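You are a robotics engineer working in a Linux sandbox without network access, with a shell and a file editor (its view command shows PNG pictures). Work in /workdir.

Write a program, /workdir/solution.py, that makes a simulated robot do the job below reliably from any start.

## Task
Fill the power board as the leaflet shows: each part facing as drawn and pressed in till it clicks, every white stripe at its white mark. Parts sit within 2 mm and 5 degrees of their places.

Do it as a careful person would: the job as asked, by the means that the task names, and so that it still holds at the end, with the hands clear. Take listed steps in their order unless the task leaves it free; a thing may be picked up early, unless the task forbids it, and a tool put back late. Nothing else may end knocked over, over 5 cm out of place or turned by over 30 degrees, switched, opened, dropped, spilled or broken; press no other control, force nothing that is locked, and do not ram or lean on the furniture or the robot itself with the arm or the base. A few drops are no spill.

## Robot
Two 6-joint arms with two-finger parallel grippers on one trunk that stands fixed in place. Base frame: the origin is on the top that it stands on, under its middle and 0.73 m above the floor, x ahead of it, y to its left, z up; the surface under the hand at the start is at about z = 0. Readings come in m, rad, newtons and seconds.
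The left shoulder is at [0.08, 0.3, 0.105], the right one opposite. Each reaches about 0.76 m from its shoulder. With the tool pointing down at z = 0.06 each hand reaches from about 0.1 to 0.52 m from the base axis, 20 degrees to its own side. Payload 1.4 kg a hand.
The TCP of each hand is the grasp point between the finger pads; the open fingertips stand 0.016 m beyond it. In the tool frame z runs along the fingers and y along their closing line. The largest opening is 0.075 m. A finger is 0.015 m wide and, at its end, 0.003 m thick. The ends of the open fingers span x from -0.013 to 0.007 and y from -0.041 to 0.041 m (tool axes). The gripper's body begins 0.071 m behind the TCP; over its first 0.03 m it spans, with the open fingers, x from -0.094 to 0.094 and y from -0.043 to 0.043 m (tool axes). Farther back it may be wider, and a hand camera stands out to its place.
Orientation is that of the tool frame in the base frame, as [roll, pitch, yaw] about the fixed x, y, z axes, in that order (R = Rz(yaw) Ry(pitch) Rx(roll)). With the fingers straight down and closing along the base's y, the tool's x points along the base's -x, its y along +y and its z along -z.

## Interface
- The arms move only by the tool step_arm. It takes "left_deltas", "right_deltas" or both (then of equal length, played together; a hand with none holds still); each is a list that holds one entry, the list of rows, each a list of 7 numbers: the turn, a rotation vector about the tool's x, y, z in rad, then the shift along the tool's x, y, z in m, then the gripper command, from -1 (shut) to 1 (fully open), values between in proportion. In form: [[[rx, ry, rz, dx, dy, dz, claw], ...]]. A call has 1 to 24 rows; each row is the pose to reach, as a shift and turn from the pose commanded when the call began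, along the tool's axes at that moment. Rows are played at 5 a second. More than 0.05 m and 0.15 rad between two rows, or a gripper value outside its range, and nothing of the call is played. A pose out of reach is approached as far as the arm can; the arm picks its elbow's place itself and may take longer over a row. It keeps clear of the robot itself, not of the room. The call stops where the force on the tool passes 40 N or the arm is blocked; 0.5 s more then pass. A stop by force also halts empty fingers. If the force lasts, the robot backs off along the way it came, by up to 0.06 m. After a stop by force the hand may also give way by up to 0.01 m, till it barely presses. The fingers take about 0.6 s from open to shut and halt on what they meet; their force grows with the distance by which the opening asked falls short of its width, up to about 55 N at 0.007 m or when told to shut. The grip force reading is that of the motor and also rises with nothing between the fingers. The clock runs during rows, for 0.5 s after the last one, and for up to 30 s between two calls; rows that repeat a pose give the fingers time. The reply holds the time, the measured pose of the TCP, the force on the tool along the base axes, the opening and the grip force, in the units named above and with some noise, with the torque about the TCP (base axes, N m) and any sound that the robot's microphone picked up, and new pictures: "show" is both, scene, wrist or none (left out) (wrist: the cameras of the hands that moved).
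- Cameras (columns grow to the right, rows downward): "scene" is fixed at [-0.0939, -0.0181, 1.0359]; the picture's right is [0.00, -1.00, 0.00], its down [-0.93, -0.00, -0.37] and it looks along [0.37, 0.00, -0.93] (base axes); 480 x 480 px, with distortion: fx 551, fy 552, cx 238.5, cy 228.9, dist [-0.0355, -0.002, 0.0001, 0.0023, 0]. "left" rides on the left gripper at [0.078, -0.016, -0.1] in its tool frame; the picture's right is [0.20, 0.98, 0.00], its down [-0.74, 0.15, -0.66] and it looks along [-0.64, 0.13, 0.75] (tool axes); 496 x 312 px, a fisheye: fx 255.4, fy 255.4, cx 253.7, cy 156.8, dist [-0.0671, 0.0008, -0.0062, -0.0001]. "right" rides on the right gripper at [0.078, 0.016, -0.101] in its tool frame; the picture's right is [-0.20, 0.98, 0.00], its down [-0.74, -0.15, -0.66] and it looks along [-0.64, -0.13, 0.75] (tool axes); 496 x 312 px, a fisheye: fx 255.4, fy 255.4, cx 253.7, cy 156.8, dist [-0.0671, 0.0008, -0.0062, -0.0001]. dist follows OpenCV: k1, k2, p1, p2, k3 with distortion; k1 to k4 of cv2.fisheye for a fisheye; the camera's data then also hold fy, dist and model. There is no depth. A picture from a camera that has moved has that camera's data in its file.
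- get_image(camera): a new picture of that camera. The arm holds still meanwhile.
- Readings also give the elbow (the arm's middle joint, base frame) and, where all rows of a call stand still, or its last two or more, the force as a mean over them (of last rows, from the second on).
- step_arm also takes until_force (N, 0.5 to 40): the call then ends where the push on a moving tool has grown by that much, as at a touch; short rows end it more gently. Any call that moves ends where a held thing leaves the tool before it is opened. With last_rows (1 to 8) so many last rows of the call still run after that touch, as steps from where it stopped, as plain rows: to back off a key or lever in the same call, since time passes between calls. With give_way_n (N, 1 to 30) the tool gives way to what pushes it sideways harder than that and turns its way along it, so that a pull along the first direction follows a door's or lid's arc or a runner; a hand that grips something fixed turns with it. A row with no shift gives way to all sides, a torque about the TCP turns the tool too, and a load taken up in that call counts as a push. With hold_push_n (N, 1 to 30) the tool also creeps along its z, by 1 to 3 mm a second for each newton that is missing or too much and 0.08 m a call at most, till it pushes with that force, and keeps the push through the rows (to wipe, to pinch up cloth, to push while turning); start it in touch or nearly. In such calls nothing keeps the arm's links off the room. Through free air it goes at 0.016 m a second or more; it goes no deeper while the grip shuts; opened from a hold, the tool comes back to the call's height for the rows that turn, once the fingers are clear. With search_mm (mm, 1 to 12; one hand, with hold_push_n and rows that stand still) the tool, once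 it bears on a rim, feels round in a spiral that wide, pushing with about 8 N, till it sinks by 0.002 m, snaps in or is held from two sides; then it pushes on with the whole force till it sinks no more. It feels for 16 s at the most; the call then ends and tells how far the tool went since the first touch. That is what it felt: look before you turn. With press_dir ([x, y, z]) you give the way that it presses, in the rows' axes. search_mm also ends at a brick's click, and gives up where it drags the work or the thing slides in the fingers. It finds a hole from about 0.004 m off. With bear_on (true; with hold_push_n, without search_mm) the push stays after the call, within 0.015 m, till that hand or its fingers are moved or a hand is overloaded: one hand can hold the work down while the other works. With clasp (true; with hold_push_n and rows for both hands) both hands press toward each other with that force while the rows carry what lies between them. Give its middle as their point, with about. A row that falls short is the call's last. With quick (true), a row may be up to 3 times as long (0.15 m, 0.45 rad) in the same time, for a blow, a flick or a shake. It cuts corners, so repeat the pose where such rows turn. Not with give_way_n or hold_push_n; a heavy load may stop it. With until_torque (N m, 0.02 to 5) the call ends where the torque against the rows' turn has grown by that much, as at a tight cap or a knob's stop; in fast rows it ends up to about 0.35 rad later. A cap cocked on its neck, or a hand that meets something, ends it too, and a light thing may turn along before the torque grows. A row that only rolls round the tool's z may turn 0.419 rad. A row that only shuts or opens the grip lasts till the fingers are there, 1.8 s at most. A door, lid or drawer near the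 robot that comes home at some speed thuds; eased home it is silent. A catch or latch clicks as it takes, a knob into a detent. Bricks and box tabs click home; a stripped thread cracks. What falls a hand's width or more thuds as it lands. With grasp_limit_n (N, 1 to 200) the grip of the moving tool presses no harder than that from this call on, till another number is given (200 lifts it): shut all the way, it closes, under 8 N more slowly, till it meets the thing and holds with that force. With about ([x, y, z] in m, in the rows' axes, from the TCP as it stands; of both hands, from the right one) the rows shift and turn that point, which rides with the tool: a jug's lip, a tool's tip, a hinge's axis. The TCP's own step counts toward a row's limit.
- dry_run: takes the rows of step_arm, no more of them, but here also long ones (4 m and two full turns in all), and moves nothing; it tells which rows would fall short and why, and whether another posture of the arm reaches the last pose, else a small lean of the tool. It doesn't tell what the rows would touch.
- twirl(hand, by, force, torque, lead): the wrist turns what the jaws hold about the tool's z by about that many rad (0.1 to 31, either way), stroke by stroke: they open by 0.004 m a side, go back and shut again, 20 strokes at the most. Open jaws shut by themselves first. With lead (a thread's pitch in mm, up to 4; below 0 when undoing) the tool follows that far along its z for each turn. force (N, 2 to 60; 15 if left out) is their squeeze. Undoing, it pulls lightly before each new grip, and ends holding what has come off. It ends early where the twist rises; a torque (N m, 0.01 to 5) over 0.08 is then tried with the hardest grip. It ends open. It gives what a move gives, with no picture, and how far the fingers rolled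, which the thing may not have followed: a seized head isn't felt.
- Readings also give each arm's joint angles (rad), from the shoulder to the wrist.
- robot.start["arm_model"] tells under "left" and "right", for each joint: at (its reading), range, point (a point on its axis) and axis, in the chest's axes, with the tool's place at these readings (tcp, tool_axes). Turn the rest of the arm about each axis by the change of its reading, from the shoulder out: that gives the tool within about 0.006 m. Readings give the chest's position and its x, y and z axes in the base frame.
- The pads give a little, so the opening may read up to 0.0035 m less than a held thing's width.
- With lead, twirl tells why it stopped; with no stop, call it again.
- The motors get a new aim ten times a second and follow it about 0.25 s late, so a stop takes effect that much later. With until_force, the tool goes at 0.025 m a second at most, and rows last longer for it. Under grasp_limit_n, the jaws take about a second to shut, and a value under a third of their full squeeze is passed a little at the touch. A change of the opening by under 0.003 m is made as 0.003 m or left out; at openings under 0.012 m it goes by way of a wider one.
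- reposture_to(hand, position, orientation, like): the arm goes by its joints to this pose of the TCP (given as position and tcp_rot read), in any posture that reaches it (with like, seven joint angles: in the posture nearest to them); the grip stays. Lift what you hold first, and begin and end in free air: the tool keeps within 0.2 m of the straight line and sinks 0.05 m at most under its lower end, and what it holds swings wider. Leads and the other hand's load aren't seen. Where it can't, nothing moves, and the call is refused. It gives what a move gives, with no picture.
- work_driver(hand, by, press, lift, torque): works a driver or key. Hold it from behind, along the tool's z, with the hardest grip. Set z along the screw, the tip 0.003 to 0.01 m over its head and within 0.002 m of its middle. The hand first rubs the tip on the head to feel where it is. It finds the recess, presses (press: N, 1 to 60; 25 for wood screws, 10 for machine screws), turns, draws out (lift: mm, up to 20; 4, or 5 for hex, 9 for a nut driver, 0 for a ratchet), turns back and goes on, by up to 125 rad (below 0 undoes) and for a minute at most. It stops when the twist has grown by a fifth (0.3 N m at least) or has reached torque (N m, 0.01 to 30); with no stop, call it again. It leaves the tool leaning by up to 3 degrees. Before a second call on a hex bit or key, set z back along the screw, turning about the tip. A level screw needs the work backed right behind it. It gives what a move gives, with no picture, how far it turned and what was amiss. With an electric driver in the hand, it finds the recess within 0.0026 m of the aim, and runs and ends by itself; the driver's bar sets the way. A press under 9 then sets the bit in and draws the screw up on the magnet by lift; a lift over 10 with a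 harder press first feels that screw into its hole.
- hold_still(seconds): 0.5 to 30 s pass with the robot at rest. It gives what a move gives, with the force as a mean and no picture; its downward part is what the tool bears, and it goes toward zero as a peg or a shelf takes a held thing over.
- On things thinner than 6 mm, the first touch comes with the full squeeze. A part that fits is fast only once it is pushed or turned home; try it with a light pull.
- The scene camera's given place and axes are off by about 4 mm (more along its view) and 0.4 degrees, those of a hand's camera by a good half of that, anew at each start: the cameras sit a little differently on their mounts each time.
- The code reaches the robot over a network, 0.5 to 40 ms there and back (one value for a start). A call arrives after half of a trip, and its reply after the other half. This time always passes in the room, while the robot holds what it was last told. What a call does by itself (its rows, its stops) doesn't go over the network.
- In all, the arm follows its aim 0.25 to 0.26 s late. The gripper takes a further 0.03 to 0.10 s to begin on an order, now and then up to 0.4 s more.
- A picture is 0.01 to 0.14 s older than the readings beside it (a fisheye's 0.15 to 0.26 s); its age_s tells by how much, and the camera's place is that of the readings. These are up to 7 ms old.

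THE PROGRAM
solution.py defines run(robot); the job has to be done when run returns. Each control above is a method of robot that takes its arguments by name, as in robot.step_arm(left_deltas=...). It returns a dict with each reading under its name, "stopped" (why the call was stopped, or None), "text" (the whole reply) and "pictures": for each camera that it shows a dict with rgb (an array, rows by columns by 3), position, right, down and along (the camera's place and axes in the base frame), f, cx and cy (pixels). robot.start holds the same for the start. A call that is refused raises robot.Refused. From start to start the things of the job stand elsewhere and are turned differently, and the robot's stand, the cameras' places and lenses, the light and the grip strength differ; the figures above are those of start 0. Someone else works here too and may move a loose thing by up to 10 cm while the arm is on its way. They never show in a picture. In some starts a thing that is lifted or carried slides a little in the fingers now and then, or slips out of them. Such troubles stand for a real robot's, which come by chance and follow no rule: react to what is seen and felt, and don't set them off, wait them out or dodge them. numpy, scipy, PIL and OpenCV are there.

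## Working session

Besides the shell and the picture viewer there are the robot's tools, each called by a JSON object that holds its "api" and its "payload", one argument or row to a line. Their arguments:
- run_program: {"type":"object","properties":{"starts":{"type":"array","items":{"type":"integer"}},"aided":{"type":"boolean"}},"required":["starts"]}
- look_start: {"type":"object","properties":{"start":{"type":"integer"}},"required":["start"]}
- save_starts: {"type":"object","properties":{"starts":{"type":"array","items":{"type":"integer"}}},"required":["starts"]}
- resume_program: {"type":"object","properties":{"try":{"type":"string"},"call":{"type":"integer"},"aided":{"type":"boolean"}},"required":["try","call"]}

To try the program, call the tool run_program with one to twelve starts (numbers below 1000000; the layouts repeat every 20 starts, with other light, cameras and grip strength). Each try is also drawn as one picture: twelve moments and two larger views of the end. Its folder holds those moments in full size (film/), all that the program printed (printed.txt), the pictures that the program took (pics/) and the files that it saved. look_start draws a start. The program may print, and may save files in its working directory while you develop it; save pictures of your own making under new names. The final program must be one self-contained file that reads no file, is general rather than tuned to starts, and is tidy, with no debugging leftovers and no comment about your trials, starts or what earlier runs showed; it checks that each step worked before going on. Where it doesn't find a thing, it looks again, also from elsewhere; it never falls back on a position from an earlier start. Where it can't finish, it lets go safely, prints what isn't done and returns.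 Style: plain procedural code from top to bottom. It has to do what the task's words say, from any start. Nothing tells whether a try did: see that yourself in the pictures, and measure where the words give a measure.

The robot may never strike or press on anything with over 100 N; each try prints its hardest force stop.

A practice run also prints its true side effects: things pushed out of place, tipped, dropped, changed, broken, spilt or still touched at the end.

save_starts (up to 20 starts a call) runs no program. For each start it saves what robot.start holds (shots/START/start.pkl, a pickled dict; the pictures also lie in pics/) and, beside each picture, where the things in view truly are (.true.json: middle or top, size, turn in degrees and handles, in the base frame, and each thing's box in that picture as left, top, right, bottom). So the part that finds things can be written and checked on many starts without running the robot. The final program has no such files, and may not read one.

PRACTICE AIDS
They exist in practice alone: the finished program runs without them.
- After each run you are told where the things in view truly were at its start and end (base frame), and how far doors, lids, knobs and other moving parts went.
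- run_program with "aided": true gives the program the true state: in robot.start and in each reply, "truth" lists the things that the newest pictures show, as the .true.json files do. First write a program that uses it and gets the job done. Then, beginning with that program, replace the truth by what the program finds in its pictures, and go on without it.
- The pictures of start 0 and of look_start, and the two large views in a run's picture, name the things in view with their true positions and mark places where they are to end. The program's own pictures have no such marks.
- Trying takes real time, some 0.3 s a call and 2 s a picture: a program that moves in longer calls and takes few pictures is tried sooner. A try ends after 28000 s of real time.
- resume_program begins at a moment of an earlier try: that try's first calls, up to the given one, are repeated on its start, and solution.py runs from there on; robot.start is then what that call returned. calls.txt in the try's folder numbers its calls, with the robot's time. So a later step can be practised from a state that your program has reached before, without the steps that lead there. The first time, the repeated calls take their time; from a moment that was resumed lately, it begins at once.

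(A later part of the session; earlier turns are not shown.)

```bash
cd /workdir; cat src/50_grasps.py | head -190; grep -n "fuse" src/00_head.py src/05_shapes.py src/10_board.py src/25_room.py
```

```text
# ---------------------------------------------------------------- choosing grasps

# Where a part can be gripped: the closing axis, the part's width along it, and the middle and half size of the faces (mm).
GRIPS = {
    "fuse": [(0, 10.2, (0, 0, 5), (0, 17, 0)), (1, 38, (0, 0, 5), (3.5, 0, 3.5))],
    "relay": [(0, 16, (0, 0, 11), (0, 14.5, 11)), (1, 29, (0, 0, 11), (8, 0, 11))],
    "terminal block": [(0, 16, (0, 0, 10), (0, 16, 10)), (1, 32, (0, 0, 10), (8, 0, 10))],
    "choke": [(0, 12, (0, 0, 19), (0, 11, 12)), (1, 32, (0, 0, 1.5), (9, 0, 1.5)), (1, 29.2, (0, 0, 18.3), (5, 0, 0))],
    "transformer": [(0, 30, (0, 0, 20.5), (0, 11, 8)), (1, 42, (0, 0, 19), (8, 0, 19))],
    "control card": [(0, 11.6, (-5, 0, 29), (0, 16, 10)), (1, 32, (-7, 0, 29), (5, 0, 10)), (1, 54, (0, 0, 20), (0, 0, 20)),
                     (2, 40, (0, 0, 20), (0, 26, 0))],
    "rectifier": [(0, 20, (4, 0, 32), (0, 25, 8)), (1, 50, (4, 0, 20), (10, 0, 20))],
    "capacitor": [(1, 35, (0, 0, 25), (0, 0, 24))],
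}
PAD = np.array([-3, 0, 8]) * MM
# A fuse is held by its ends and set on its clips, this high over its place; the fingers don't fit any deeper.
THROAT = 0.0049


def depth_in_pad(points):
    """How far inside the outline of a finger's pad points of the tool's frame lie."""
    x, z = points[..., 0], points[..., 2]
    return np.minimum.reduce([0.016 - z, 0.006 - x, 0.87 * (x + 0.011) - 0.45 * (z - 0.016), z + 0.016, x + 0.02])


def hold_of(faces, T):
    """How firmly pads hold the faces with the tool at T (part's frame): the spread of the points that they surely cover."""
    points = inverse(T)[:, None, :3] @ np.concatenate([faces, np.ones(faces.shape[:-1] + (1,))], -1)[..., None]
    points = points[..., 0][..., [0, 1, 2]]
    weight = np.clip(depth_in_pad(points) / 0.004, 0, 1)
    total = weight.sum(1) + 1e-9
    middle = (weight[..., None] * points).sum(1) / total[:, None]
    spread = np.sqrt((weight * ((points - middle[:, None])[..., [0, 2]] ** 2).sum(-1)).sum(1) / total)
    return spread * np.minimum(np.sort(weight, 1)[:, -2], 1)


def pick_from(options, keep):
    return Record(**{key: value[keep] for key, value in vars(options).items()})


def joined(sets):
    return Record(**{key: np.concatenate([vars(options)[key] for options in sets]) for key in vars(sets[0])})


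def gripper_balls(hand, G, openings):
    """The gripper's balls for a stack of tool poses and openings."""
    shut, wide = hand_balls(hand, 0), hand_balls(hand, 1)
    balls = shut + np.asarray(openings)[:, None, None] * (wide - shut)
    return np.concatenate([balls[..., :3] @ np.swapaxes(G[:, :3, :3], 1, 2) + G[:, None, :3, 3], balls[..., 3:]], -1)


@cache
def grasps_of(kind):
    """Tool poses T in the part's frame at which it can be held, with the width, the faces and the firmness of each."""
    model, sets = model_of(kind), []
    for axis, width, middle, half in GRIPS[kind]:
        middle, half, closing = np.array(middle) * MM, np.array(half) * MM, np.eye(3)[axis]
        counts = np.where(half > 0, 7 if (half > 0).sum() == 2 else 49, 1)
        faces = middle + np.stack(grid(*[np.linspace(-h, h, n) for h, n in zip(half, counts)]), -1)
        spots = middle + np.stack(grid(*[np.linspace(-1, 1, 2 * int(h / 0.0055 + 0.5) + 1) * max(h - 0.002, 0) for h in half]), -1)
        tilt, flip, spot = grid(np.arange(36) * np.pi / 18, (1, -1), np.arange(len(spots)))
        z = turns(axis, tilt) @ -(X if axis == 2 else Z)
        R = frame(z, np.cross(flip[:, None] * closing, z))
        T = pose(R, spots[spot] - R @ (PAD + 0.005 * Z * (kind == "fuse")))
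        hold = hold_of(faces, T)
        balls = gripper_balls("left", T, np.full(len(T), width * MM + 0.003))
        keep = (hold > 0.002) & (block_distances(balls, thing_blocks(model, np.eye(4))).min(1) > 0)
        for spin in pose(turns(2, np.arange(12 if kind == "capacitor" else 1) * np.pi / 12)):
            sets.append(Record(T=spin @ T[keep], width=np.full(keep.sum(), width * MM), hold=hold[keep], cost=np.zeros(keep.sum()),
                               faces=np.broadcast_to(np.float32(carry(spin, faces)), (keep.sum(), 49, 3))))
    return joined(sets)


def likenesses(kind):
    """Poses, in a part's frame, in which it looks and works the same."""
    about = shift([0, 0, 0.005]) @ pose(turns(1, np.arange(36) * np.pi / 18)) @ shift([0, 0, -0.005]) if kind == "fuse" else np.eye(4)[None]
    return np.concatenate([about, about @ pose(turns(2, np.pi))]) if kind in ("fuse", "choke") else about


def posture_cost(q):
    """Grows as the joints near their limits or the elbow straightens."""
    room = np.minimum(q - LIMITS[:, 0], LIMITS[:, 1] - q) - [0, 0, 0.25, 0, 0, 0]
    return (np.clip(1 - room / 0.25, 0, 3) ** 2).sum(-1)


def reachable(hand, G, back, margin=0.05):
    """Which tool poses the arm can take, and also that far back along the tool and that far up."""
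    return np.all([within_limits(joints_for(hand, M), margin) for M in (G, G @ shift(-back * Z), shift(back * Z) @ G)], 0)


def arm_room(hand, q, blocks, opening=0.05):
    """The room to spare between the arm itself and the blocks, and between the hand and the robot."""
    return np.minimum(block_distances(arm_balls(hand, q)[:, 2:], blocks).min(1) - 0.012, self_room(hand, q, opening) - 0.002)


def weak_cost(hold):
    return np.clip(1 - hold / 0.0045, 0, 1) ** 2 * 8


def shunned(hand, thing, T):
    """A cost for tool poses, in the part's frame, that lie near those which have failed."""
    cost = np.zeros(len(T))
    for failed in (inverse(F) @ T for who, F in thing.failures if who == hand):
        cost += 8 * np.exp((np.trace(failed[:, :3, :3], axis1=1, axis2=2) - 3) / 0.25 - (failed[:, :3, 3] ** 2).sum(1) / 0.02 ** 2)
    return cost


def fittings(hand, thing, place, grasps, slack=0):
    """Those of the grasps with which the hand can press the part into its place, the best first. Slack eases the margins."""
    sets, blocks, target = [], all_blocks(but=thing), place_pose(place)
    if thing.kind == "fuse":
        grasps, target = pick_from(grasps, grasps.width > 0.03), target @ shift(THROAT * Z)
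    for same in likenesses(thing.kind):
        G = target @ same @ grasps.T
        options = pick_from(Record(**vars(grasps) | {"G": G, "same": np.broadcast_to(same, G.shape)}), G[:, 2, 2] < -np.cos(0.56 + 0.12 * slack))
        sets.append(pick_from(options, reachable(hand, options.G, 0.03 - 0.015 * slack, 0.06 - 0.04 * slack)))
    options = joined(sets)
    if len(options.G) == 0:
        return options
    q = joints_for(hand, options.G)
    room = block_distances(gripper_balls(hand, options.G, options.width + 0.005), blocks).min(1)
    under = carry(inverse(options.T), np.array([[0, 0, thing.model.high[2] / 2]]))[:, 0] - PAD
    lever = np.linalg.norm((options.G[:, :2, :3] @ under[..., None])[..., 0], axis=1)
    options.cost = options.cost + (np.arccos(-options.G[:, 2, 2].clip(-1, 1)) / 0.35) ** 2 + posture_cost(q) + weak_cost(options.hold) \
        + (lever / 0.005) ** 2 + 4 * np.clip(1 - room / 0.004, 0, 2) ** 2 + shunned(hand, thing, options.T)
    options = pick_from(options, (room > (-0.003 if thing.kind == "fuse" else 0.0005) - 0.003 * slack) & (arm_room(hand, q, blocks) > -0.006 * slack))
    return pick_from(options, np.argsort(options.cost))


def pickings(hand, thing, P):
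    """The grasps with which the hand can take up the part from the pose P, the best first."""
    grasps, blocks = grasps_of(thing.kind), all_blocks(but=thing)
    G = P @ grasps.T
    grasps = pick_from(grasps, (G[:, 2, 2] < -np.cos(0.85)) & (abs(G[:, 2, 1]) < (0.14 if thing.kind == "capacitor" else 0.5)))
    k, lean = grid(np.arange(len(grasps.T)), np.radians([0, -6, 6, -12, 12, -18, 18]))
    options = pick_from(grasps, k)
    options.lean, options.G = lean, P @ options.T @ shift(PAD) @ pose(turns(0, lean)) @ shift(-PAD)
    options = pick_from(options, reachable(hand, options.G, 0.03))
    if len(options.G) == 0:
        return options
    options.opening = np.minimum(options.width + 0.014, WIDEST)
    for _ in range(2):
        room = block_distances(gripper_balls(hand, options.G, options.opening)[:, :2 * len(FINGER_BALLS)], blocks).min(1)
        back = shift(-np.clip(0.0015 - room, 0, 0.01)[:, None] * Z)
        options.G, options.T = options.G @ back, options.T @ back
    options.hold = hold_of(options.faces, options.T @ shift(-abs(np.sin(options.lean) * options.width / 2)[:, None] * Z))
    options = pick_from(options, options.hold > 0.0012)
    if len(options.G) == 0:
        return options
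    q = joints_for(hand, options.G)
    sweep = [gripper_balls(hand, options.G @ shift(-back * Z), opening) for back, opening in ((0, options.width), (0, options.opening), (0.012, options.opening), (0.025, options.opening))]
    room = block_distances(np.concatenate(sweep, 1), blocks).min(1)
    spare = np.minimum(*[arm_room(hand, joints_for(hand, G), blocks, options.opening.max()) for G in (options.G, options.G @ shift(-0.025 * Z))])
    lever = np.linalg.norm((carry(options.G, PAD[None])[:, 0] - carry(P, thing.model.middle))[:, :2], axis=1)
    options.cost = (np.arccos(-options.G[:, 2, 2].clip(-1, 1)) / 0.6) ** 2 + (options.lean * options.width / 0.004) ** 2 + posture_cost(q) \
        + weak_cost(options.hold) + (lever / 0.015) ** 2 + 12 * np.clip(1 - spare / 0.015, 0, 1) ** 2 + shunned(hand, thing, options.T)
    options.approach = inverse(P) @ options.G
    options = pick_from(options, (room > 0.0005) & within_limits(q) & (spare > 0))
    return pick_from(options, np.argsort(options.cost))


def varied(options, count):
    """The best of the options that differ from one another."""
    left, kept = np.arange(len(options.T)), []
    while len(left) and len(kept) < count:
        kept.append(left[0])
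        D = inverse(options.T[left[0]]) @ options.T[left] @ shift(PAD)
        left = left[(np.trace(D[:, :3, :3], axis1=1, axis2=2) < 2.93) | (np.linalg.norm(D[:, :3, 3] - PAD, axis=1) > 0.003)]
    return pick_from(options, np.array(kept, int))


def room_between(giver, gives, takes):
    """The room between the two grippers while one takes the part from the other, for each pair of grasps."""
    a = [gripper_balls(giver, gives.T @ shift(-back * Z), gives.width + wider) for back, wider in ((0, 0), (0, 0.008))]
    b = [gripper_balls(OTHER[giver], takes.T @ shift(-back * Z), takes.width + wider) for back, wider in ((0, 0.012), (0, 0))]
    return np.array([np.minimum(ball_distance(a[0][i], b[0]), ball_distance(a[1][i], b[1])) for i in range(len(gives.T))])


def meeting(giver, thing, give, take, blocks):
    """The cost and the part's pose for handing it over with these two tool poses; None where the arms cannot meet."""
    taker, count = OTHER[giver], 12000
    R = Rotation.random(count, random_state=now.chance).as_matrix()
    R = R[((R @ give[:3, 2])[:, 2] < 0.1) & ((R @ take[:3, 2])[:, 2] < 0.1)]
    P = pose(R, now.chance.uniform([0.17, -0.15, 0.11], [0.4, 0.15, 0.24], (len(R), 3)) - R @ thing.model.middle)
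    cost = 15 * P[:, 2, 3] + 5 * abs(P[:, 0, 3] - 0.22)
    for hand, T in ((giver, give), (taker, take), (giver, give @ shift(-0.04 * Z)), (taker, take @ shift(-0.04 * Z))):
        q = joints_for(hand, P @ T)
        keep = within_limits(q, 0.1)
src/05_shapes.py:34:    "fuse": [rod("cream", 1, (0, 5), 5.05, (-10, 10)), rod("metal", 1, (0, 5), 5.15, (-19, -10)), rod("metal", 1, (0, 5), 5.15, (10, 19))],
```

```bash
cd /workdir; cat fv.py; PYTHONPATH=.:$PYTHONPATH python fv.py 032_129 16-22; grep -n "fuse" runs/032_start129/*.txt | grep -v trace | head
```

```text
# python fv.py RUN_START [full] i j-k ...  : crops of logged fits;  vN = whole view N
from lib import *
import pickle,sys,show,glob
def loads(path,keep=None):
    out=[]
    with open(path,'rb') as f:
        while f.peek(1):
            d=pickle.load(f); out.append(d if keep is None or len(out) in keep else None)
            if keep is not None and len(out)>max(keep): break
    return out
def crop(v,f,size=300,full=False,dots=True):
    m=model_of(f['kind']); C=inverse(v['camera'])
    px=project(v['lens'],carry(C@f['P'],m.corners)); c=(px.min(0)+px.max(0))/2; h=max(np.ptp(px,axis=0).max()/2*1.5,30)
    if full: h=110
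    k=size/(2*h); M=np.array([[-k,0,k*(c[0]+h)],[0,-k,k*(c[1]+h)]])
    im=cv2.warpAffine(v['rgb'],M,(size,size),flags=cv2.INTER_CUBIC); im=(255*(im/255)**.75).astype(np.uint8)
    sh=showing_edges(m,inverse(C@f['P'])[:3,3])
    for q in project(v['lens'],carry(C@f['P'],m.edge[sh]))@M[:,:2].T+M[:,2]:
        if dots: cv2.circle(im,np.round(q).clip(-9,999).astype(int),1,(255,0,255),-1)
    return im
if __name__=='__main__':
    ims=[]; full=False; dots=True; size=240
    for a in sys.argv[1:]:
        if a=='full': full=True; size=400
        elif a=='big': size=400
        elif a=='bare': dots=not dots
        elif '_' in a: d='runs/'+a.replace('_','_start'); F=loads(d+'/fits.pkl')
        elif a[0]=='v': ims.append(loads(d+'/views.pkl',[int(a[1:])])[-1]['rgb'][::-1,::-1]); size=400
        else:
            I=[i for i in (range(int(a.split('-')[0]),int(a.split('-')[1])+1) if '-' in a else [int(a)]) if i<len(F)]; V=loads(d+'/views.pkl',[F[i]['n'] for i in I])
            for i in I:
                im=crop(V[F[i]['n']],F[i],size,full,dots); cv2.putText(im,f"{i} {F[i]['tag'][-14:]} {F[i]['score']:.2f}",(2,12),0,.42,(255,255,0)); ims.append(im)
    show.sheet(ims,3 if size>300 else 5,'a')
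```

View /workdir/v/a.png

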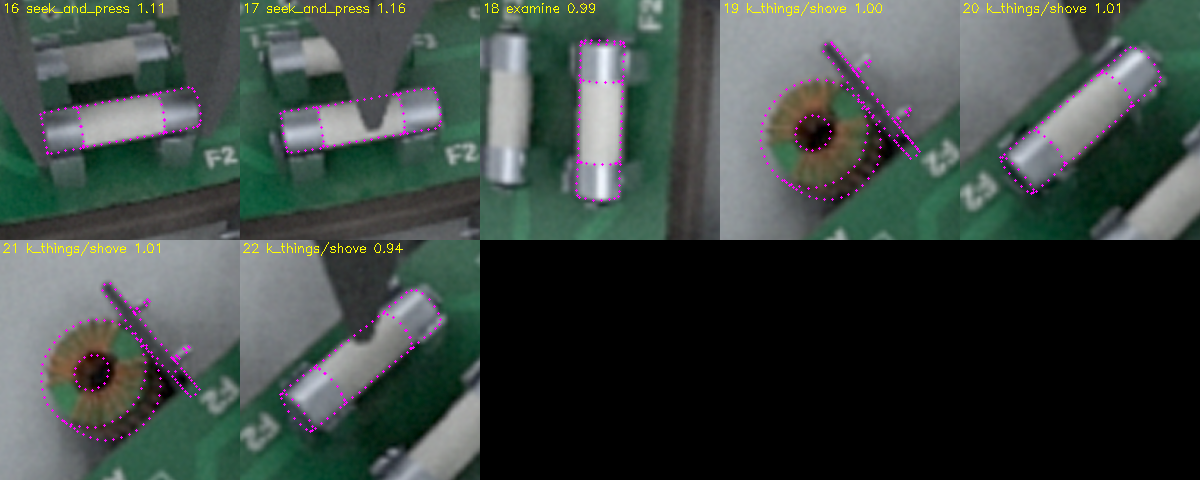

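```bash
cd /workdir; grep -n -e snap -e SNAP -e '^FILL' runs/032_start129/trace.txt | cut -c1-170 | head -12; awk '/^FILL 1 /{f=1} /^FILL 3 /{f=0} f' runs/032_start129/trace.txt | grep -e 'fit#.*fuse' -e '=>' -e snap | cut -c1-110 | sed -n 8,80p
```

```text
60:FILL 0 fuse
126:    196.9 push/press  ['heard: snap'] l p[310.1,-9.4,47.3] e[0,70,40,-21,30,-1] f[-0.9,-0.8,13.1] w0.0
131:FILL 1 fuse
459:FILL 2 relay
562:    776.7 push/press  ['heard: snap'] r p[295.1,88.2,43.0] e[1,108,57,7,-9,-2] f[0.6,0.9,18.6] w14.9
568:FILL 3 relay
594:    820.1 follow/shove  ['heard: snap'] r p[272.3,-69.4,41.2] e[-6,-24,14,-7,12,-5] f[3.3,3.1,-1.0] w0.0
677:    890.7 push/press  ['heard: snap'] r p[295.4,48.1,45.6] e[-1,96,58,-56,-33,-2] f[-2.0,-2.9,17.0] w14.9
683:FILL 4 terminal block
814:    1062.0 push/press  ['heard: snap'] l p[293.9,-71.3,42.6] e[0,107,68,11,-6,0] f[0.7,-1.4,20.6] w14.9
820:FILL 5 choke
919:    1178.7 push/press  ['heard: snap'] l p[347.9,13.4,55.4] e[-1,77,40,-45,-29,0] f[-2.2,0.7,14.1] w11.9
  fit#17 fuse s1.16 t[0.7,-0.0,0.1] d[0.6,-0.3,-1.3]  true[0,0,0]y-90t12
=> Ir!1
=> E1.0 [289,-9,32] [0.]
  fit#20 fuse s1.01 t[-0.0,0.0,1.1] d[0.3,-0.3,0.1]  true[0,1,-1]y-90t11
  fit#22 fuse s0.94 t[1.7,-0.2,0.8] d[0.1,-0.2,-0.2]  true[0,1,-1]y-90t11
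=> Gr?
=> E0.8(1/16) [289,-8,32] [0.]
  fit#26 fuse s0.81 t[7.1,-3.2,14.0] d[-0.6,-1.2,0.6]  true[0,1,-1]y-90t11
  fit#29 fuse s0.38 t[0.2,-0.1,1.0] d[-0.4,2.1,0.3]  true[1,-1,-1]y-90t11
=> Gl?
=> E0.0(28/15) [278,-35,33] [0.]
=> S12+1
=> E1.1 [289,-8,29] [0.]
=> E1.0(6/2) [291,-6,26] [0.]
=> E1.1 [289,-8,31] [0.]
  fit#36 fuse s1.18 t[0.3,-0.1,1.3] d[0.1,-0.2,0.1]  true[0,0,-1]y-90t11
  fit#39 fuse s1.14 t[-0.4,-0.1,-0.6] d[0.1,-0.1,-0.2]  true[0,0,0]y-90t11
=> Gr?
=> E0.6(8/57) [289,-8,39] [0.]
  fit#43 fuse s0.25 t[-1.5,3.4,3.8] d[-0.3,-6.8,-0.6]  true[0,7,-7]y-90t11
=> Pr?
=> E1.1 [288,-8,32] [0.]
=> Gr?
=> S4+1(fus49/1)
=> E0.0(49/1) [342,-49,27] [0.]
=> S12+1
=> E1.0 [288,-7,28] [0.]
=> E1.0(2/177) [208,293,10] [ 0.   0.3 -5.2 -4.3]
=> E1.0(5/179) [334,327,13] [ 0.   0.1 -1.9 -5.1]
=> Pl?
=> Pl
=> Hl
    776.7 push/press  ['heard: snap'] r p[295.1,88.2,43.0] e[1,108,57,7,-9,-2] f[0.6,0.9,18.6] w14.9
=> Ir1
```

```bash
cd /workdir; sed -n 568,600p runs/032_start129/trace.txt | cut -c1-170; awk '/^FILL 1 /{f=1} /^FILL 2 /{f=0} f' runs/032_start129/trace.txt | grep -n -A22 '^SHOVE' | sed -n 1,30p | cut -c1-150; PYTHONPATH=.:$PYTHONPATH python fv.py 032_129 big bare 18 20 36 39
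```

```text
FILL 3 relay
EXAMINE fuse 782.4 [288,-7,28]
    787.0 follow/travel   l p[298.5,421.7,169.4] e[1,13,-21,-5,13,13] f[-2.0,-2.2,-1.4] w38.6
    789.4 follow/travel   r p[245.3,-7.7,113.2] e[9,-21,15,-9,17,-7] f[2.1,4.7,0.7] w24.0
  view#126 right m59 examine/take_stock
    794.4 follow/travel   r p[271.1,-18.8,114.4] e[-11,-17,11,-9,-10,4] f[2.1,2.4,1.5] w24.0
  view#127 right m56 examine/take_stock
=> E1.0 [289,-8,31] [0.]
  fit#63 examine
 way left 0 None
 way right 0 None
SHOVE right fuse 794.4
    807.5 grip/shove   r p[270.9,-19.4,114.2] e[-9,-16,9,-9,-6,4] f[0.4,1.1,0.0] w0.0
    809.7 follow/travel   r p[285.1,-5.0,104.4] e[-8,18,-15,10,-7,-11] f[-4.1,-3.3,-2.2] w0.0
  view#128 right m61 shove/take_up
  fit#64 choke s0.93 t[1.7,0.5,-1.1] d[0.7,-2.2,0.2]  true[-1,1,1]y-4t95
  fit#65 capac s1.06 t[0.1,-0.8,-0.5] d[1.4,-1.6,0.0]  true[-1,-1,2]y-72t90
  fit#66 fuse s1.24 t[-1.5,-0.0,0.4] d[-0.2,-0.5,0.4]  true[0,0,-1]y-90t11
    812.3 follow/glide   r p[285.4,-7.5,79.1] e[-7,17,16,-13,8,-5] f[-0.2,0.5,0.5] w0.0
  settle [-0.1,0.1,0.3][0.3,0.6,-0.3] -> [-0.1,0.1,0.3][0.3,0.6,-0.3]
  view#129 right m58 shove/take_up
  fit#67 choke s0.92 t[-0.2,-0.2,-0.6] d[0.0,-0.0,0.3]  true[-1,1,1]y-4t95
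  fit#68 capac s0.90 t[0.8,1.2,0.3] d[-0.7,-0.5,-0.1]  true[0,0,2]y-72t90
  fit#69 fuse s1.16 t[-1.3,0.3,0.1] d[-0.1,0.1,0.3]  true[0,0,-1]y-90t11
    814.8 follow/glide   r p[285.5,-6.3,57.7] e[5,13,17,-14,-8,8] f[-0.6,-0.9,0.8] w0.0
  settle [-0.2,-0.2,-0.1][0.3,0.3,-1.0] -> [-0.2,-0.2,-0.1][0.3,0.3,-1.0]
    820.1 follow/shove  ['heard: snap'] r p[272.3,-69.4,41.2] e[-6,-24,14,-7,12,-5] f[3.3,3.1,-1.0] w0.0
    821.7 follow/glide   r p[273.0,-69.2,56.7] e[-6,-22,-15,11,11,-3] f[-0.5,-0.3,-2.6] w0.0
    823.2 follow/glide   r p[273.7,-69.0,92.3] e[-6,-20,-15,13,10,-3] f[-0.3,-0.5,-2.9] w0.0
    824.5 grip/shove   r p[273.5,-69.4,92.6] e[-5,-19,-15,11,11,-3] f[-0.4,-0.5,-2.5] w30.0
=> Gr?
 way left 754 6.5 over w29 hold4.4 take w16 hold5.6
 way right 4 13.3 twice w29 hold4.6 take w16 hold6.5
75:SHOVE right fuse 268.5
76-    278.0 follow/travel   l p[299.5,420.1,171.2] e[-3,9,-15,9,13,-8] f[-3.1,-2.3,-3.6] w0.0
77-    279.1 grip/shove   r p[262.9,-48.3,96.5] e[-9,-15,14,-15,-14,4] f[2.6,2.7,1.5] w0.0
78-    284.0 follow/travel   r p[292.6,-9.7,105.0] e[6,13,-9,8,10,-10] f[-1.1,-2.6,-1.0] w0.0
79-  view#48 right m67 shove/take_up
80-  fit#19 choke s1.00 t[3.8,-0.0,-0.3] d[-0.5,-1.3,0.0]  true[-1,0,-1]y-4t95
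81-  fit#20 fuse s1.01 t[-0.0,0.0,1.1] d[0.3,-0.3,0.1]  true[0,1,-1]y-90t11
82-    286.5 follow/glide   r p[292.3,-10.6,82.6] e[5,16,16,-12,9,7] f[0.9,-0.7,2.3] w0.0
83-    287.6 follow/settle   r p[291.7,-11.1,81.0] e[4,20,9,-7,9,9] f[-0.7,-1.5,2.4] w0.0
84-  settle [-0.3,0.0,-0.1][-0.3,0.5,2.3] -> [-0.2,-0.0,-0.4][0.2,-0.2,0.7]
85-  view#49 right m67 shove/take_up
86-  fit#21 choke s1.01 t[-0.6,1.1,0.2] d[-0.4,0.3,-0.5]  true[0,0,0]y-4t95
87-  fit#22 fuse s0.94 t[1.7,-0.2,0.8] d[0.1,-0.2,-0.2]  true[0,1,-1]y-90t11
88-    290.1 follow/glide   r p[292.4,-9.2,60.2] e[4,16,16,-9,-7,-6] f[0.2,-0.5,2.2] w0.0
89-    291.2 follow/settle   r p[291.2,-9.7,58.3] e[3,15,11,-6,-7,-6] f[0.3,0.7,0.8] w0.0
90-  settle [-0.3,0.2,0.2][0.3,1.1,1.2] -> [-0.1,0.2,0.4][1.3,0.1,-0.6]
91-    296.6 follow/shove   r p[287.4,50.9,42.5] e[6,20,-17,11,-7,6] f[-1.8,-6.6,-0.6] w0.0
92-    298.1 follow/glide   r p[286.9,50.2,54.5] e[6,-28,-16,13,-7,6] f[-0.1,0.9,-1.3] w0.0
93-    299.7 follow/glide   r p[287.2,51.5,93.0] e[-7,14,-8,9,-7,-10] f[-3.2,-6.2,-2.8] w0.0
94-    301.4 grip/shove   r p[286.7,51.8,93.7] e[-9,14,-6,6,-9,-10] f[0.0,1.4,1.1] w30.0
95-=> Gr?
96-EXAMINE fuse 301.4 [287,19,32]
97-    305.4 follow/travel   r p[301.1,-418.3,170.6] e[-13,-9,8,-9,-13,1] f[2.7,-0.7,3.5] w30.0
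--
106:SHOVE left fuse 313.5
107-    323.4 grip/shove   l p[241.0,35.4,90.2] e[4,-13,9,-11,17,-9] f[0.1,-2.8,1.1] w0.0
108-    326.2 follow/travel   l p[310.9,69.0,89.3] e[-6,23,-24,12,17,10] f[-1.3,4.6,-0.4] w0.0
109-  view#52 left m32 shove/take_up
110-  fit#24 choke s1.11 t[1.1,-0.4,-1.4] d[0.1,-0.9,-0.5]  true[0,1,0]y-4t95
111-  fit#25 capac s1.21 t[0.1,2.1,-1.2] d[0.4,-0.8,-0.8]  true[-1,0,1]y-72t90
```

View /workdir/v/a.png

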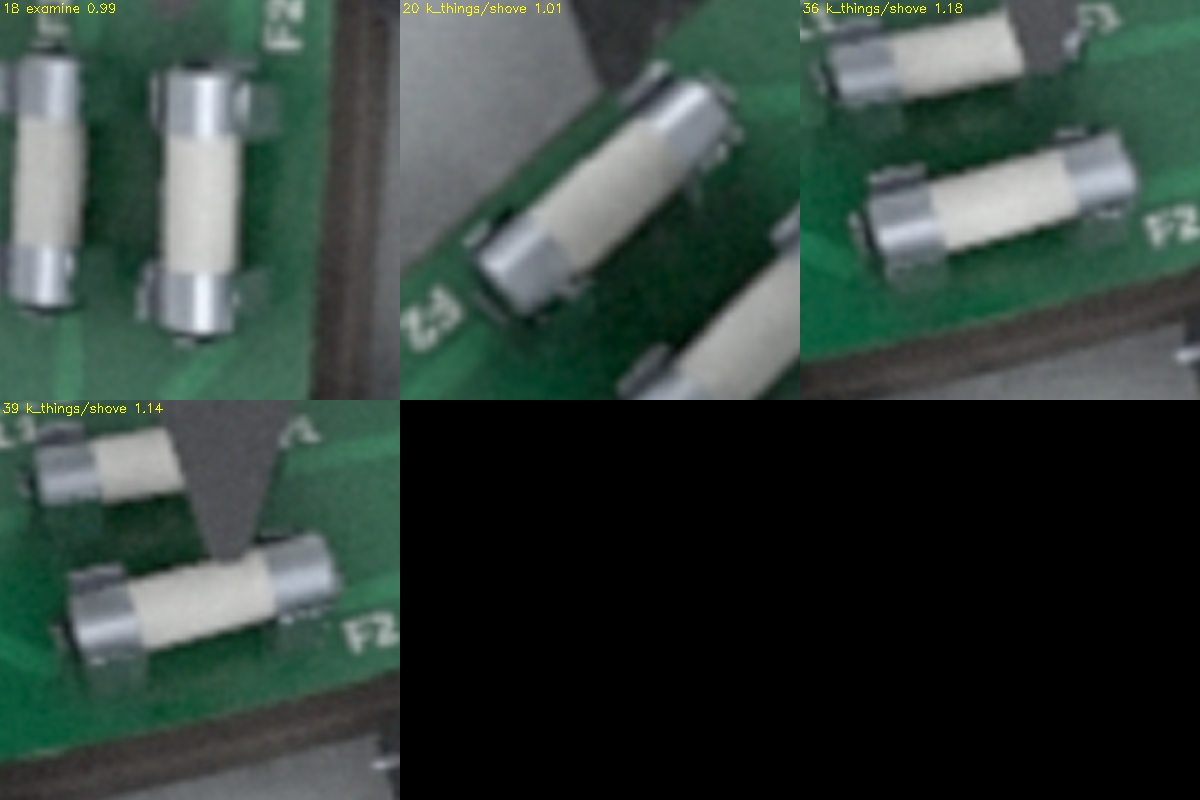

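```bash
cd /workdir; awk '/^FILL 1 /{f=1} /^FILL 2 /{f=0} f' runs/032_start124/trace.txt | grep -e 'fit#.*fuse' -e '=>' -e snap -e '^EXAM' -e 'fit.*examine' | cut -c1-110 | sed -n 8,50p; grep -n "" runs/032_start129/calls.txt | awk -F'[: ]+' '$0 ~ /25[5-9]\./' | head; sed -n 1,40p src/15_sight.py | head -0
```

```text
  fit#15 fuse s0.74 t[0.3,0.1,0.0] d[0.0,0.1,-0.0]  true[0,0,-1]y90t10
  fit#16 fuse s1.06 t[-0.1,-0.0,0.4] d[-1.2,-0.6,2.3]  true[1,0,1]y91t11
=> Ir!2
EXAMINE fuse 267.3 [240,139,35]
=> E1.0 [265,140,33] [0.]
  fit#17 examine
  fit#18 fuse s0.93 t[0.0,-0.2,-2.3] d[0.1,-2.0,-0.5]  true[1,1,-3]y90t8
  fit#19 fuse s0.99 t[-0.1,0.0,-1.9] d[0.2,0.1,-0.7]  true[1,1,-3]y90t8
=> Gl?
EXAMINE fuse 310.3 [263,134,32]
=> E1.2 [267,139,33] [0.]
  fit#20 examine
  fit#21 fuse s1.05 t[-0.5,-0.3,-0.1] d[-1.3,-0.1,-0.7]  true[1,0,-3]y90t8
  fit#22 fuse s1.03 t[0.3,-0.1,-0.4] d[0.2,-0.0,-0.9]  true[1,0,-2]y90t8
=> Gl?
EXAMINE fuse 347.5 [262,135,31]
=> E1.1 [266,139,32] [0.]
  fit#23 examine
  fit#24 fuse s1.05 t[-0.1,-0.0,-0.4] d[-0.0,-0.3,-1.4]  true[1,0,-2]y90t7
  fit#25 fuse s0.98 t[1.3,0.0,-0.6] d[0.2,0.0,-0.5]  true[0,0,-1]y90t7
=> Gl?
EXAMINE fuse 384.9 [265,134,30]
=> E1.0 [266,139,31] [0.]
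  fit#26 examine
  fit#27 fuse s0.97 t[-1.7,0.1,-0.3] d[0.2,-0.5,-0.7]  true[0,0,-1]y90t6
  fit#28 fuse s0.96 t[0.3,0.0,0.3] d[0.2,-0.0,-0.3]  true[0,0,-1]y90t6
=> Gl?
=> S4+1(fus80/2)
EXAMINE fuse 444.7 [293,64,28]
=> E0.0(80/2) [292,64,28] [0.]
  fit#29 examine
=> S12+0-fus
=> S12+0-fus
=> S12+0-fus
148:148 255.8 s step_arm
149:149 257.3 s step_arm
150:150 258.8 s step_arm
700:700 1257.4 s step_arm
701:701 1257.5 s get_image
702:702 1257.6 s get_image
```

```bash
cd /workdir; sed -n 190,335p src/50_grasps.py
```

```text
        keep = within_limits(q, 0.1)
        P, cost = P[keep], (cost + posture_cost(q) / 2 + 0.2 * abs(q[:, 4] - np.pi / 2))[keep]
    for k in np.argsort(cost)[:40]:
        qa, qb = (joints_for(hand, P[k] @ T @ shift(np.array([0, -0.04])[:, None] * Z)) for hand, T in ((giver, give), (taker, take)))
        if min(clearance(giver, qa, blocks, arm_balls(taker, qb[0])).min(), clearance(taker, qb, blocks, arm_balls(giver, qa[0])).min()) > 0.018:
            return cost[k], P[k]
    return None


def pair_costs(room, slack=0):
    return np.where(room > 0.002 - 0.003 * slack, 6 * np.clip(1 - room / 0.008, 0, 2) ** 2, np.inf)


def best_pair(giver, thing, gives, takes, slack=0):
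    """The cheapest way of handing the part over from one of the first grasps to one of the second; None where there is none."""
    gives, takes = varied(gives, 30), varied(takes, 50 if len(gives.T) > 1 else 200)
    if len(gives.T) == 0 or len(takes.T) == 0:
        return None
    cost = gives.cost[:, None] + takes.cost + pair_costs(room_between(giver, gives, takes), slack)
    for _ in range(6):
        i, j = np.unravel_index(cost.argmin(), cost.shape)
        if np.isinf(cost[i, j]):
            break
        met = meeting(giver, thing, gives.T[i], takes.T[j], all_blocks(but=thing))
        if met:
            return Record(cost=cost[i, j] + met[0], grasp=pick_from(gives, i), take=pick_from(takes, j), P=met[1])
        cost[np.ix_(*[np.einsum("nij,ij->n", o.T[:, :3, :3], o.T[k, :3, :3]) > 2.8 for o, k in ((gives, i), (takes, j))])] = np.inf
    return None


def stopovers(hand, thing, takes):
    """Grasps from which the hand can give the part back to one of the other hand's grasps, the best first."""
    grasps, takes = grasps_of(thing.kind), varied(takes, 8)
    firm = np.flatnonzero(grasps.hold > 0.7 * np.median(grasps.hold))
    options = pick_from(grasps, now.chance.permutation(firm)[:300 if len(takes.T) else 0])
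    if len(options.T):
        options.cost = weak_cost(options.hold) + shunned(hand, thing, options.T) \
            + (takes.cost[:, None] + pair_costs(room_between(OTHER[hand], takes, options))).min(0)
    return pick_from(options, np.argsort(options.cost))


def way_on(hand, thing, place, grasps, slack=0):
    """The cheapest way to the place from one of this hand's grasps: straight, by the other hand, or there and back.
    None where there is none. A fuse is too small to be handed over."""
    if len(grasps.T) == 0 or thing.kind != PLACES[place][0]:
        return None
    direct = fittings(hand, thing, place, grasps, slack)
    ways = [Record(cost=direct.cost[0], grasp=pick_from(direct, 0), take=None)] if len(direct.T) else []
    for fitter, toll, enough in ((OTHER[hand], 3, 8 + 8 * slack), (hand, 8, 16 + 8 * slack)):
        if thing.kind != "fuse" and all(way.cost > enough for way in ways):
            takes = fittings(fitter, thing, place, grasps_of(thing.kind))
            way = best_pair(hand, thing, grasps, stopovers(OTHER[hand], thing, takes) if fitter == hand else takes, slack)
            ways += [Record(**vars(way) | {"cost": way.cost + toll})] if way else []
    return min(ways, key=lambda way: way.cost, default=None)


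def shove_ways(thing):
    """The shifts along the bench that a part has room for, each with a measure of how easy it is to take up afterwards."""
    P, blocks, ways = pose_of(thing), all_blocks(but=thing)[1:], []
    axis = P[:3, {"fuse": 1, "capacitor": 2}.get(thing.kind, 0)]
    rolls = thing.kind in ("fuse", "capacitor") and abs(axis[2]) < 0.5
    headings = np.arctan2(axis[1], axis[0]) + (np.add(*grid((0, np.pi), (-0.25, 0, 0.25))) if rolls else np.arange(12) * np.pi / 6)
    for heading, length in zip(*grid(headings, (0.03, 0.055))):
        way = length * turn(heading * Z)[:, 0]
        points = carry(shift(np.linspace(0, 1, 7)[:, None] * way) @ P, thing.model.edge[::3])
        room = block_distances(np.insert(points, 3, 0, -1), blocks).min(1)
        if room.min() > min(room[0], 0) - 0.002:
            ease = sum(np.exp(-pickings(hand, thing, shift(way) @ P).cost / 4).sum() for hand in HANDS)
            ways.append((np.log(0.1 + ease) - 15 * length + now.chance.normal(0, 0.3), way))
    return ways


def on_tiptoe(spots):
    """Tool poses, leant and turned by chance, at which the shut fingertips rest on the spots."""
    roll, pitch, spin = now.chance.uniform([-0.7, -0.7, 0], [0.7, 0.7, 2 * np.pi], (len(spots), 3)).T
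    R = turns(0, roll) @ turns(1, pitch) @ np.diag([-1, 1, -1]) @ turns(2, spin)
    tips = move_balls(pose(R), FINGER_BALLS[:3] * [1, 0, 1, 1])
    return pose(R, spots - tips[:, :, :3].mean(1) * [1, 1, 0] - (tips[..., 2] - tips[..., 3]).min(1)[:, None] * Z)


def shove_starts(thing, way, on_top, count=600):
    """Tool poses at which the shut fingertips rest on top of the part, or stand low down and 4 mm behind it."""
    P, middle = pose_of(thing), middle_of(thing)
    G = on_tiptoe(np.tile(middle * [1, 1, 0], (count, 1)))
    if on_top:
        above = middle + 0.1 * Z
        return shift((above[2] - paints_along(thing.model, shift(-above) @ P, unit(np.stack(grid((-3, 0, 3), (-3, 0, 3), [-100]), -1)))[1].min()) * Z) @ G
    G = shift(max(middle[2] - 0.009, on_ground(middle[None])[0, 2] + 0.003) * Z) @ G
    for _ in range(10):
        room = block_distances(gripper_balls("left", G, np.zeros(count)), thing_blocks(thing, P)).min(1)
        G = shift(-np.maximum(0.004 - room, 0)[:, None] * unit(way)) @ G
    return G


def best_shove(thing):
    """How a hand can bring the part into the open: by a push from behind, or less surely by drawing it by its top. None where neither will do."""
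    blocks, choices = all_blocks(but=thing), [(ease - 2.5 * on_top, way, on_top) for ease, way in shove_ways(thing) for on_top in (False, True)]
    for _, way, on_top in sorted(choices, key=lambda choice: -choice[0]):
        G = shove_starts(thing, way, on_top)
        for hand in sorted(HANDS, key=lambda hand: -SIDE[hand] * middle_of(thing)[1]):
            cost = (np.arccos(-G[:, 2, 2]) / 0.3) ** 2
            for stage in (shift(0.025 * Z) @ G, G, shift(way / 2) @ G, shift(way) @ G):
                q, room = joints_for(hand, stage), block_distances(gripper_balls(hand, stage, np.zeros(len(G))), blocks).min(1)
                spare = np.where(within_limits(q), np.minimum(arm_room(hand, q, blocks, 0), room - 0.001), -1)
                cost = np.where(spare > 0, cost + posture_cost(q) / 3 + 3 * np.clip(1 - spare / 0.01, 0, 1), np.inf)
            if np.isfinite(cost.min()):
                return Record(hand=hand, G=G[cost.argmin()], way=way, on_top=on_top)
    return None


def pad_under(thing):
    """The pad in which the pins of an upright part stick; None where there is none."""
    P, pads = pose_of(thing), [pad for pad in now.things if pad.kind not in GRIPS]
    pads = [pad for pad in pads if (abs(carry(inverse(pose_of(pad)), P[:3, 3])) < pad.model.high + [0.01, 0.01, 0.004]).all()]
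    return pads[0] if pads and P[2, 2] > 0.9 and thing.kind != "fuse" else None


def pinnings(hand, pad, thing):
    """Tool poses at which the shut fingertips hold the pad down while the other hand draws the part out of it, with the arm's balls there."""
    P, half = pose_of(pad), pad.model.high[:2]
    spots, pulled = now.chance.uniform(0.015 - half, half - 0.015, (20000, 2)), carry(inverse(P), middle_of(thing))[:2]
    lever = np.maximum((half + pulled) / (half + spots), (half - pulled) / (half - spots)).max(1)
    G = on_tiptoe(carry(P, np.insert(spots, 2, pad.model.high[2], 1)))
    options = pick_from(Record(G=G, cost=10 * lever + (np.arccos(-G[:, 2, 2]) / 0.6) ** 2), np.flatnonzero(reachable(hand, G, 0.035) & (lever < 2.2))[:800])
    if len(options.G):
        down, up = joints_for(hand, options.G), joints_for(hand, shift(0.035 * Z) @ options.G)
        options.cost, options.balls = options.cost + posture_cost(down) / 2, np.concatenate([body_balls(hand, q, 0) for q in (down, up)], 1)
        options = pick_from(options, np.minimum(*[clearance(hand, q, all_blocks(but=pad), None, 0) for q in (down, up)]) > 0.003)
    return options


def pinning_costs(options, holder, G, width):
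    """The cost of each of the pinnings while the other hand pulls from the tool pose G."""
    lifted = joints_for(holder, shift(np.array([0, 0.025, 0.05])[:, None] * Z) @ G)
    taken = np.concatenate([body_balls(holder, q, width) for q in lifted if np.isfinite(q).all()])
    return np.where(ball_distance(options.balls, taken) > 0.03, options.cost, np.inf) if len(options.G) else np.array([np.inf])


def with_pinning(hand, thing, grasps):
    """The grasps; for a part that sticks in a pad, those which leave the other hand room to hold the pad down."""
    pad = pad_under(thing)
    if pad is None or len(grasps.T) == 0:
        return grasps
    options, grasps = pinnings(OTHER[hand], pad, thing), pick_from(grasps, now.chance.permutation(len(grasps.T))[:100])
    grasps.cost = grasps.cost / 2 + [pinning_costs(options, hand, G, width).min() for G, width in zip(grasps.G, grasps.width)]
    return pick_from(grasps, np.argsort(grasps.cost)[:np.isfinite(grasps.cost).sum()])
```

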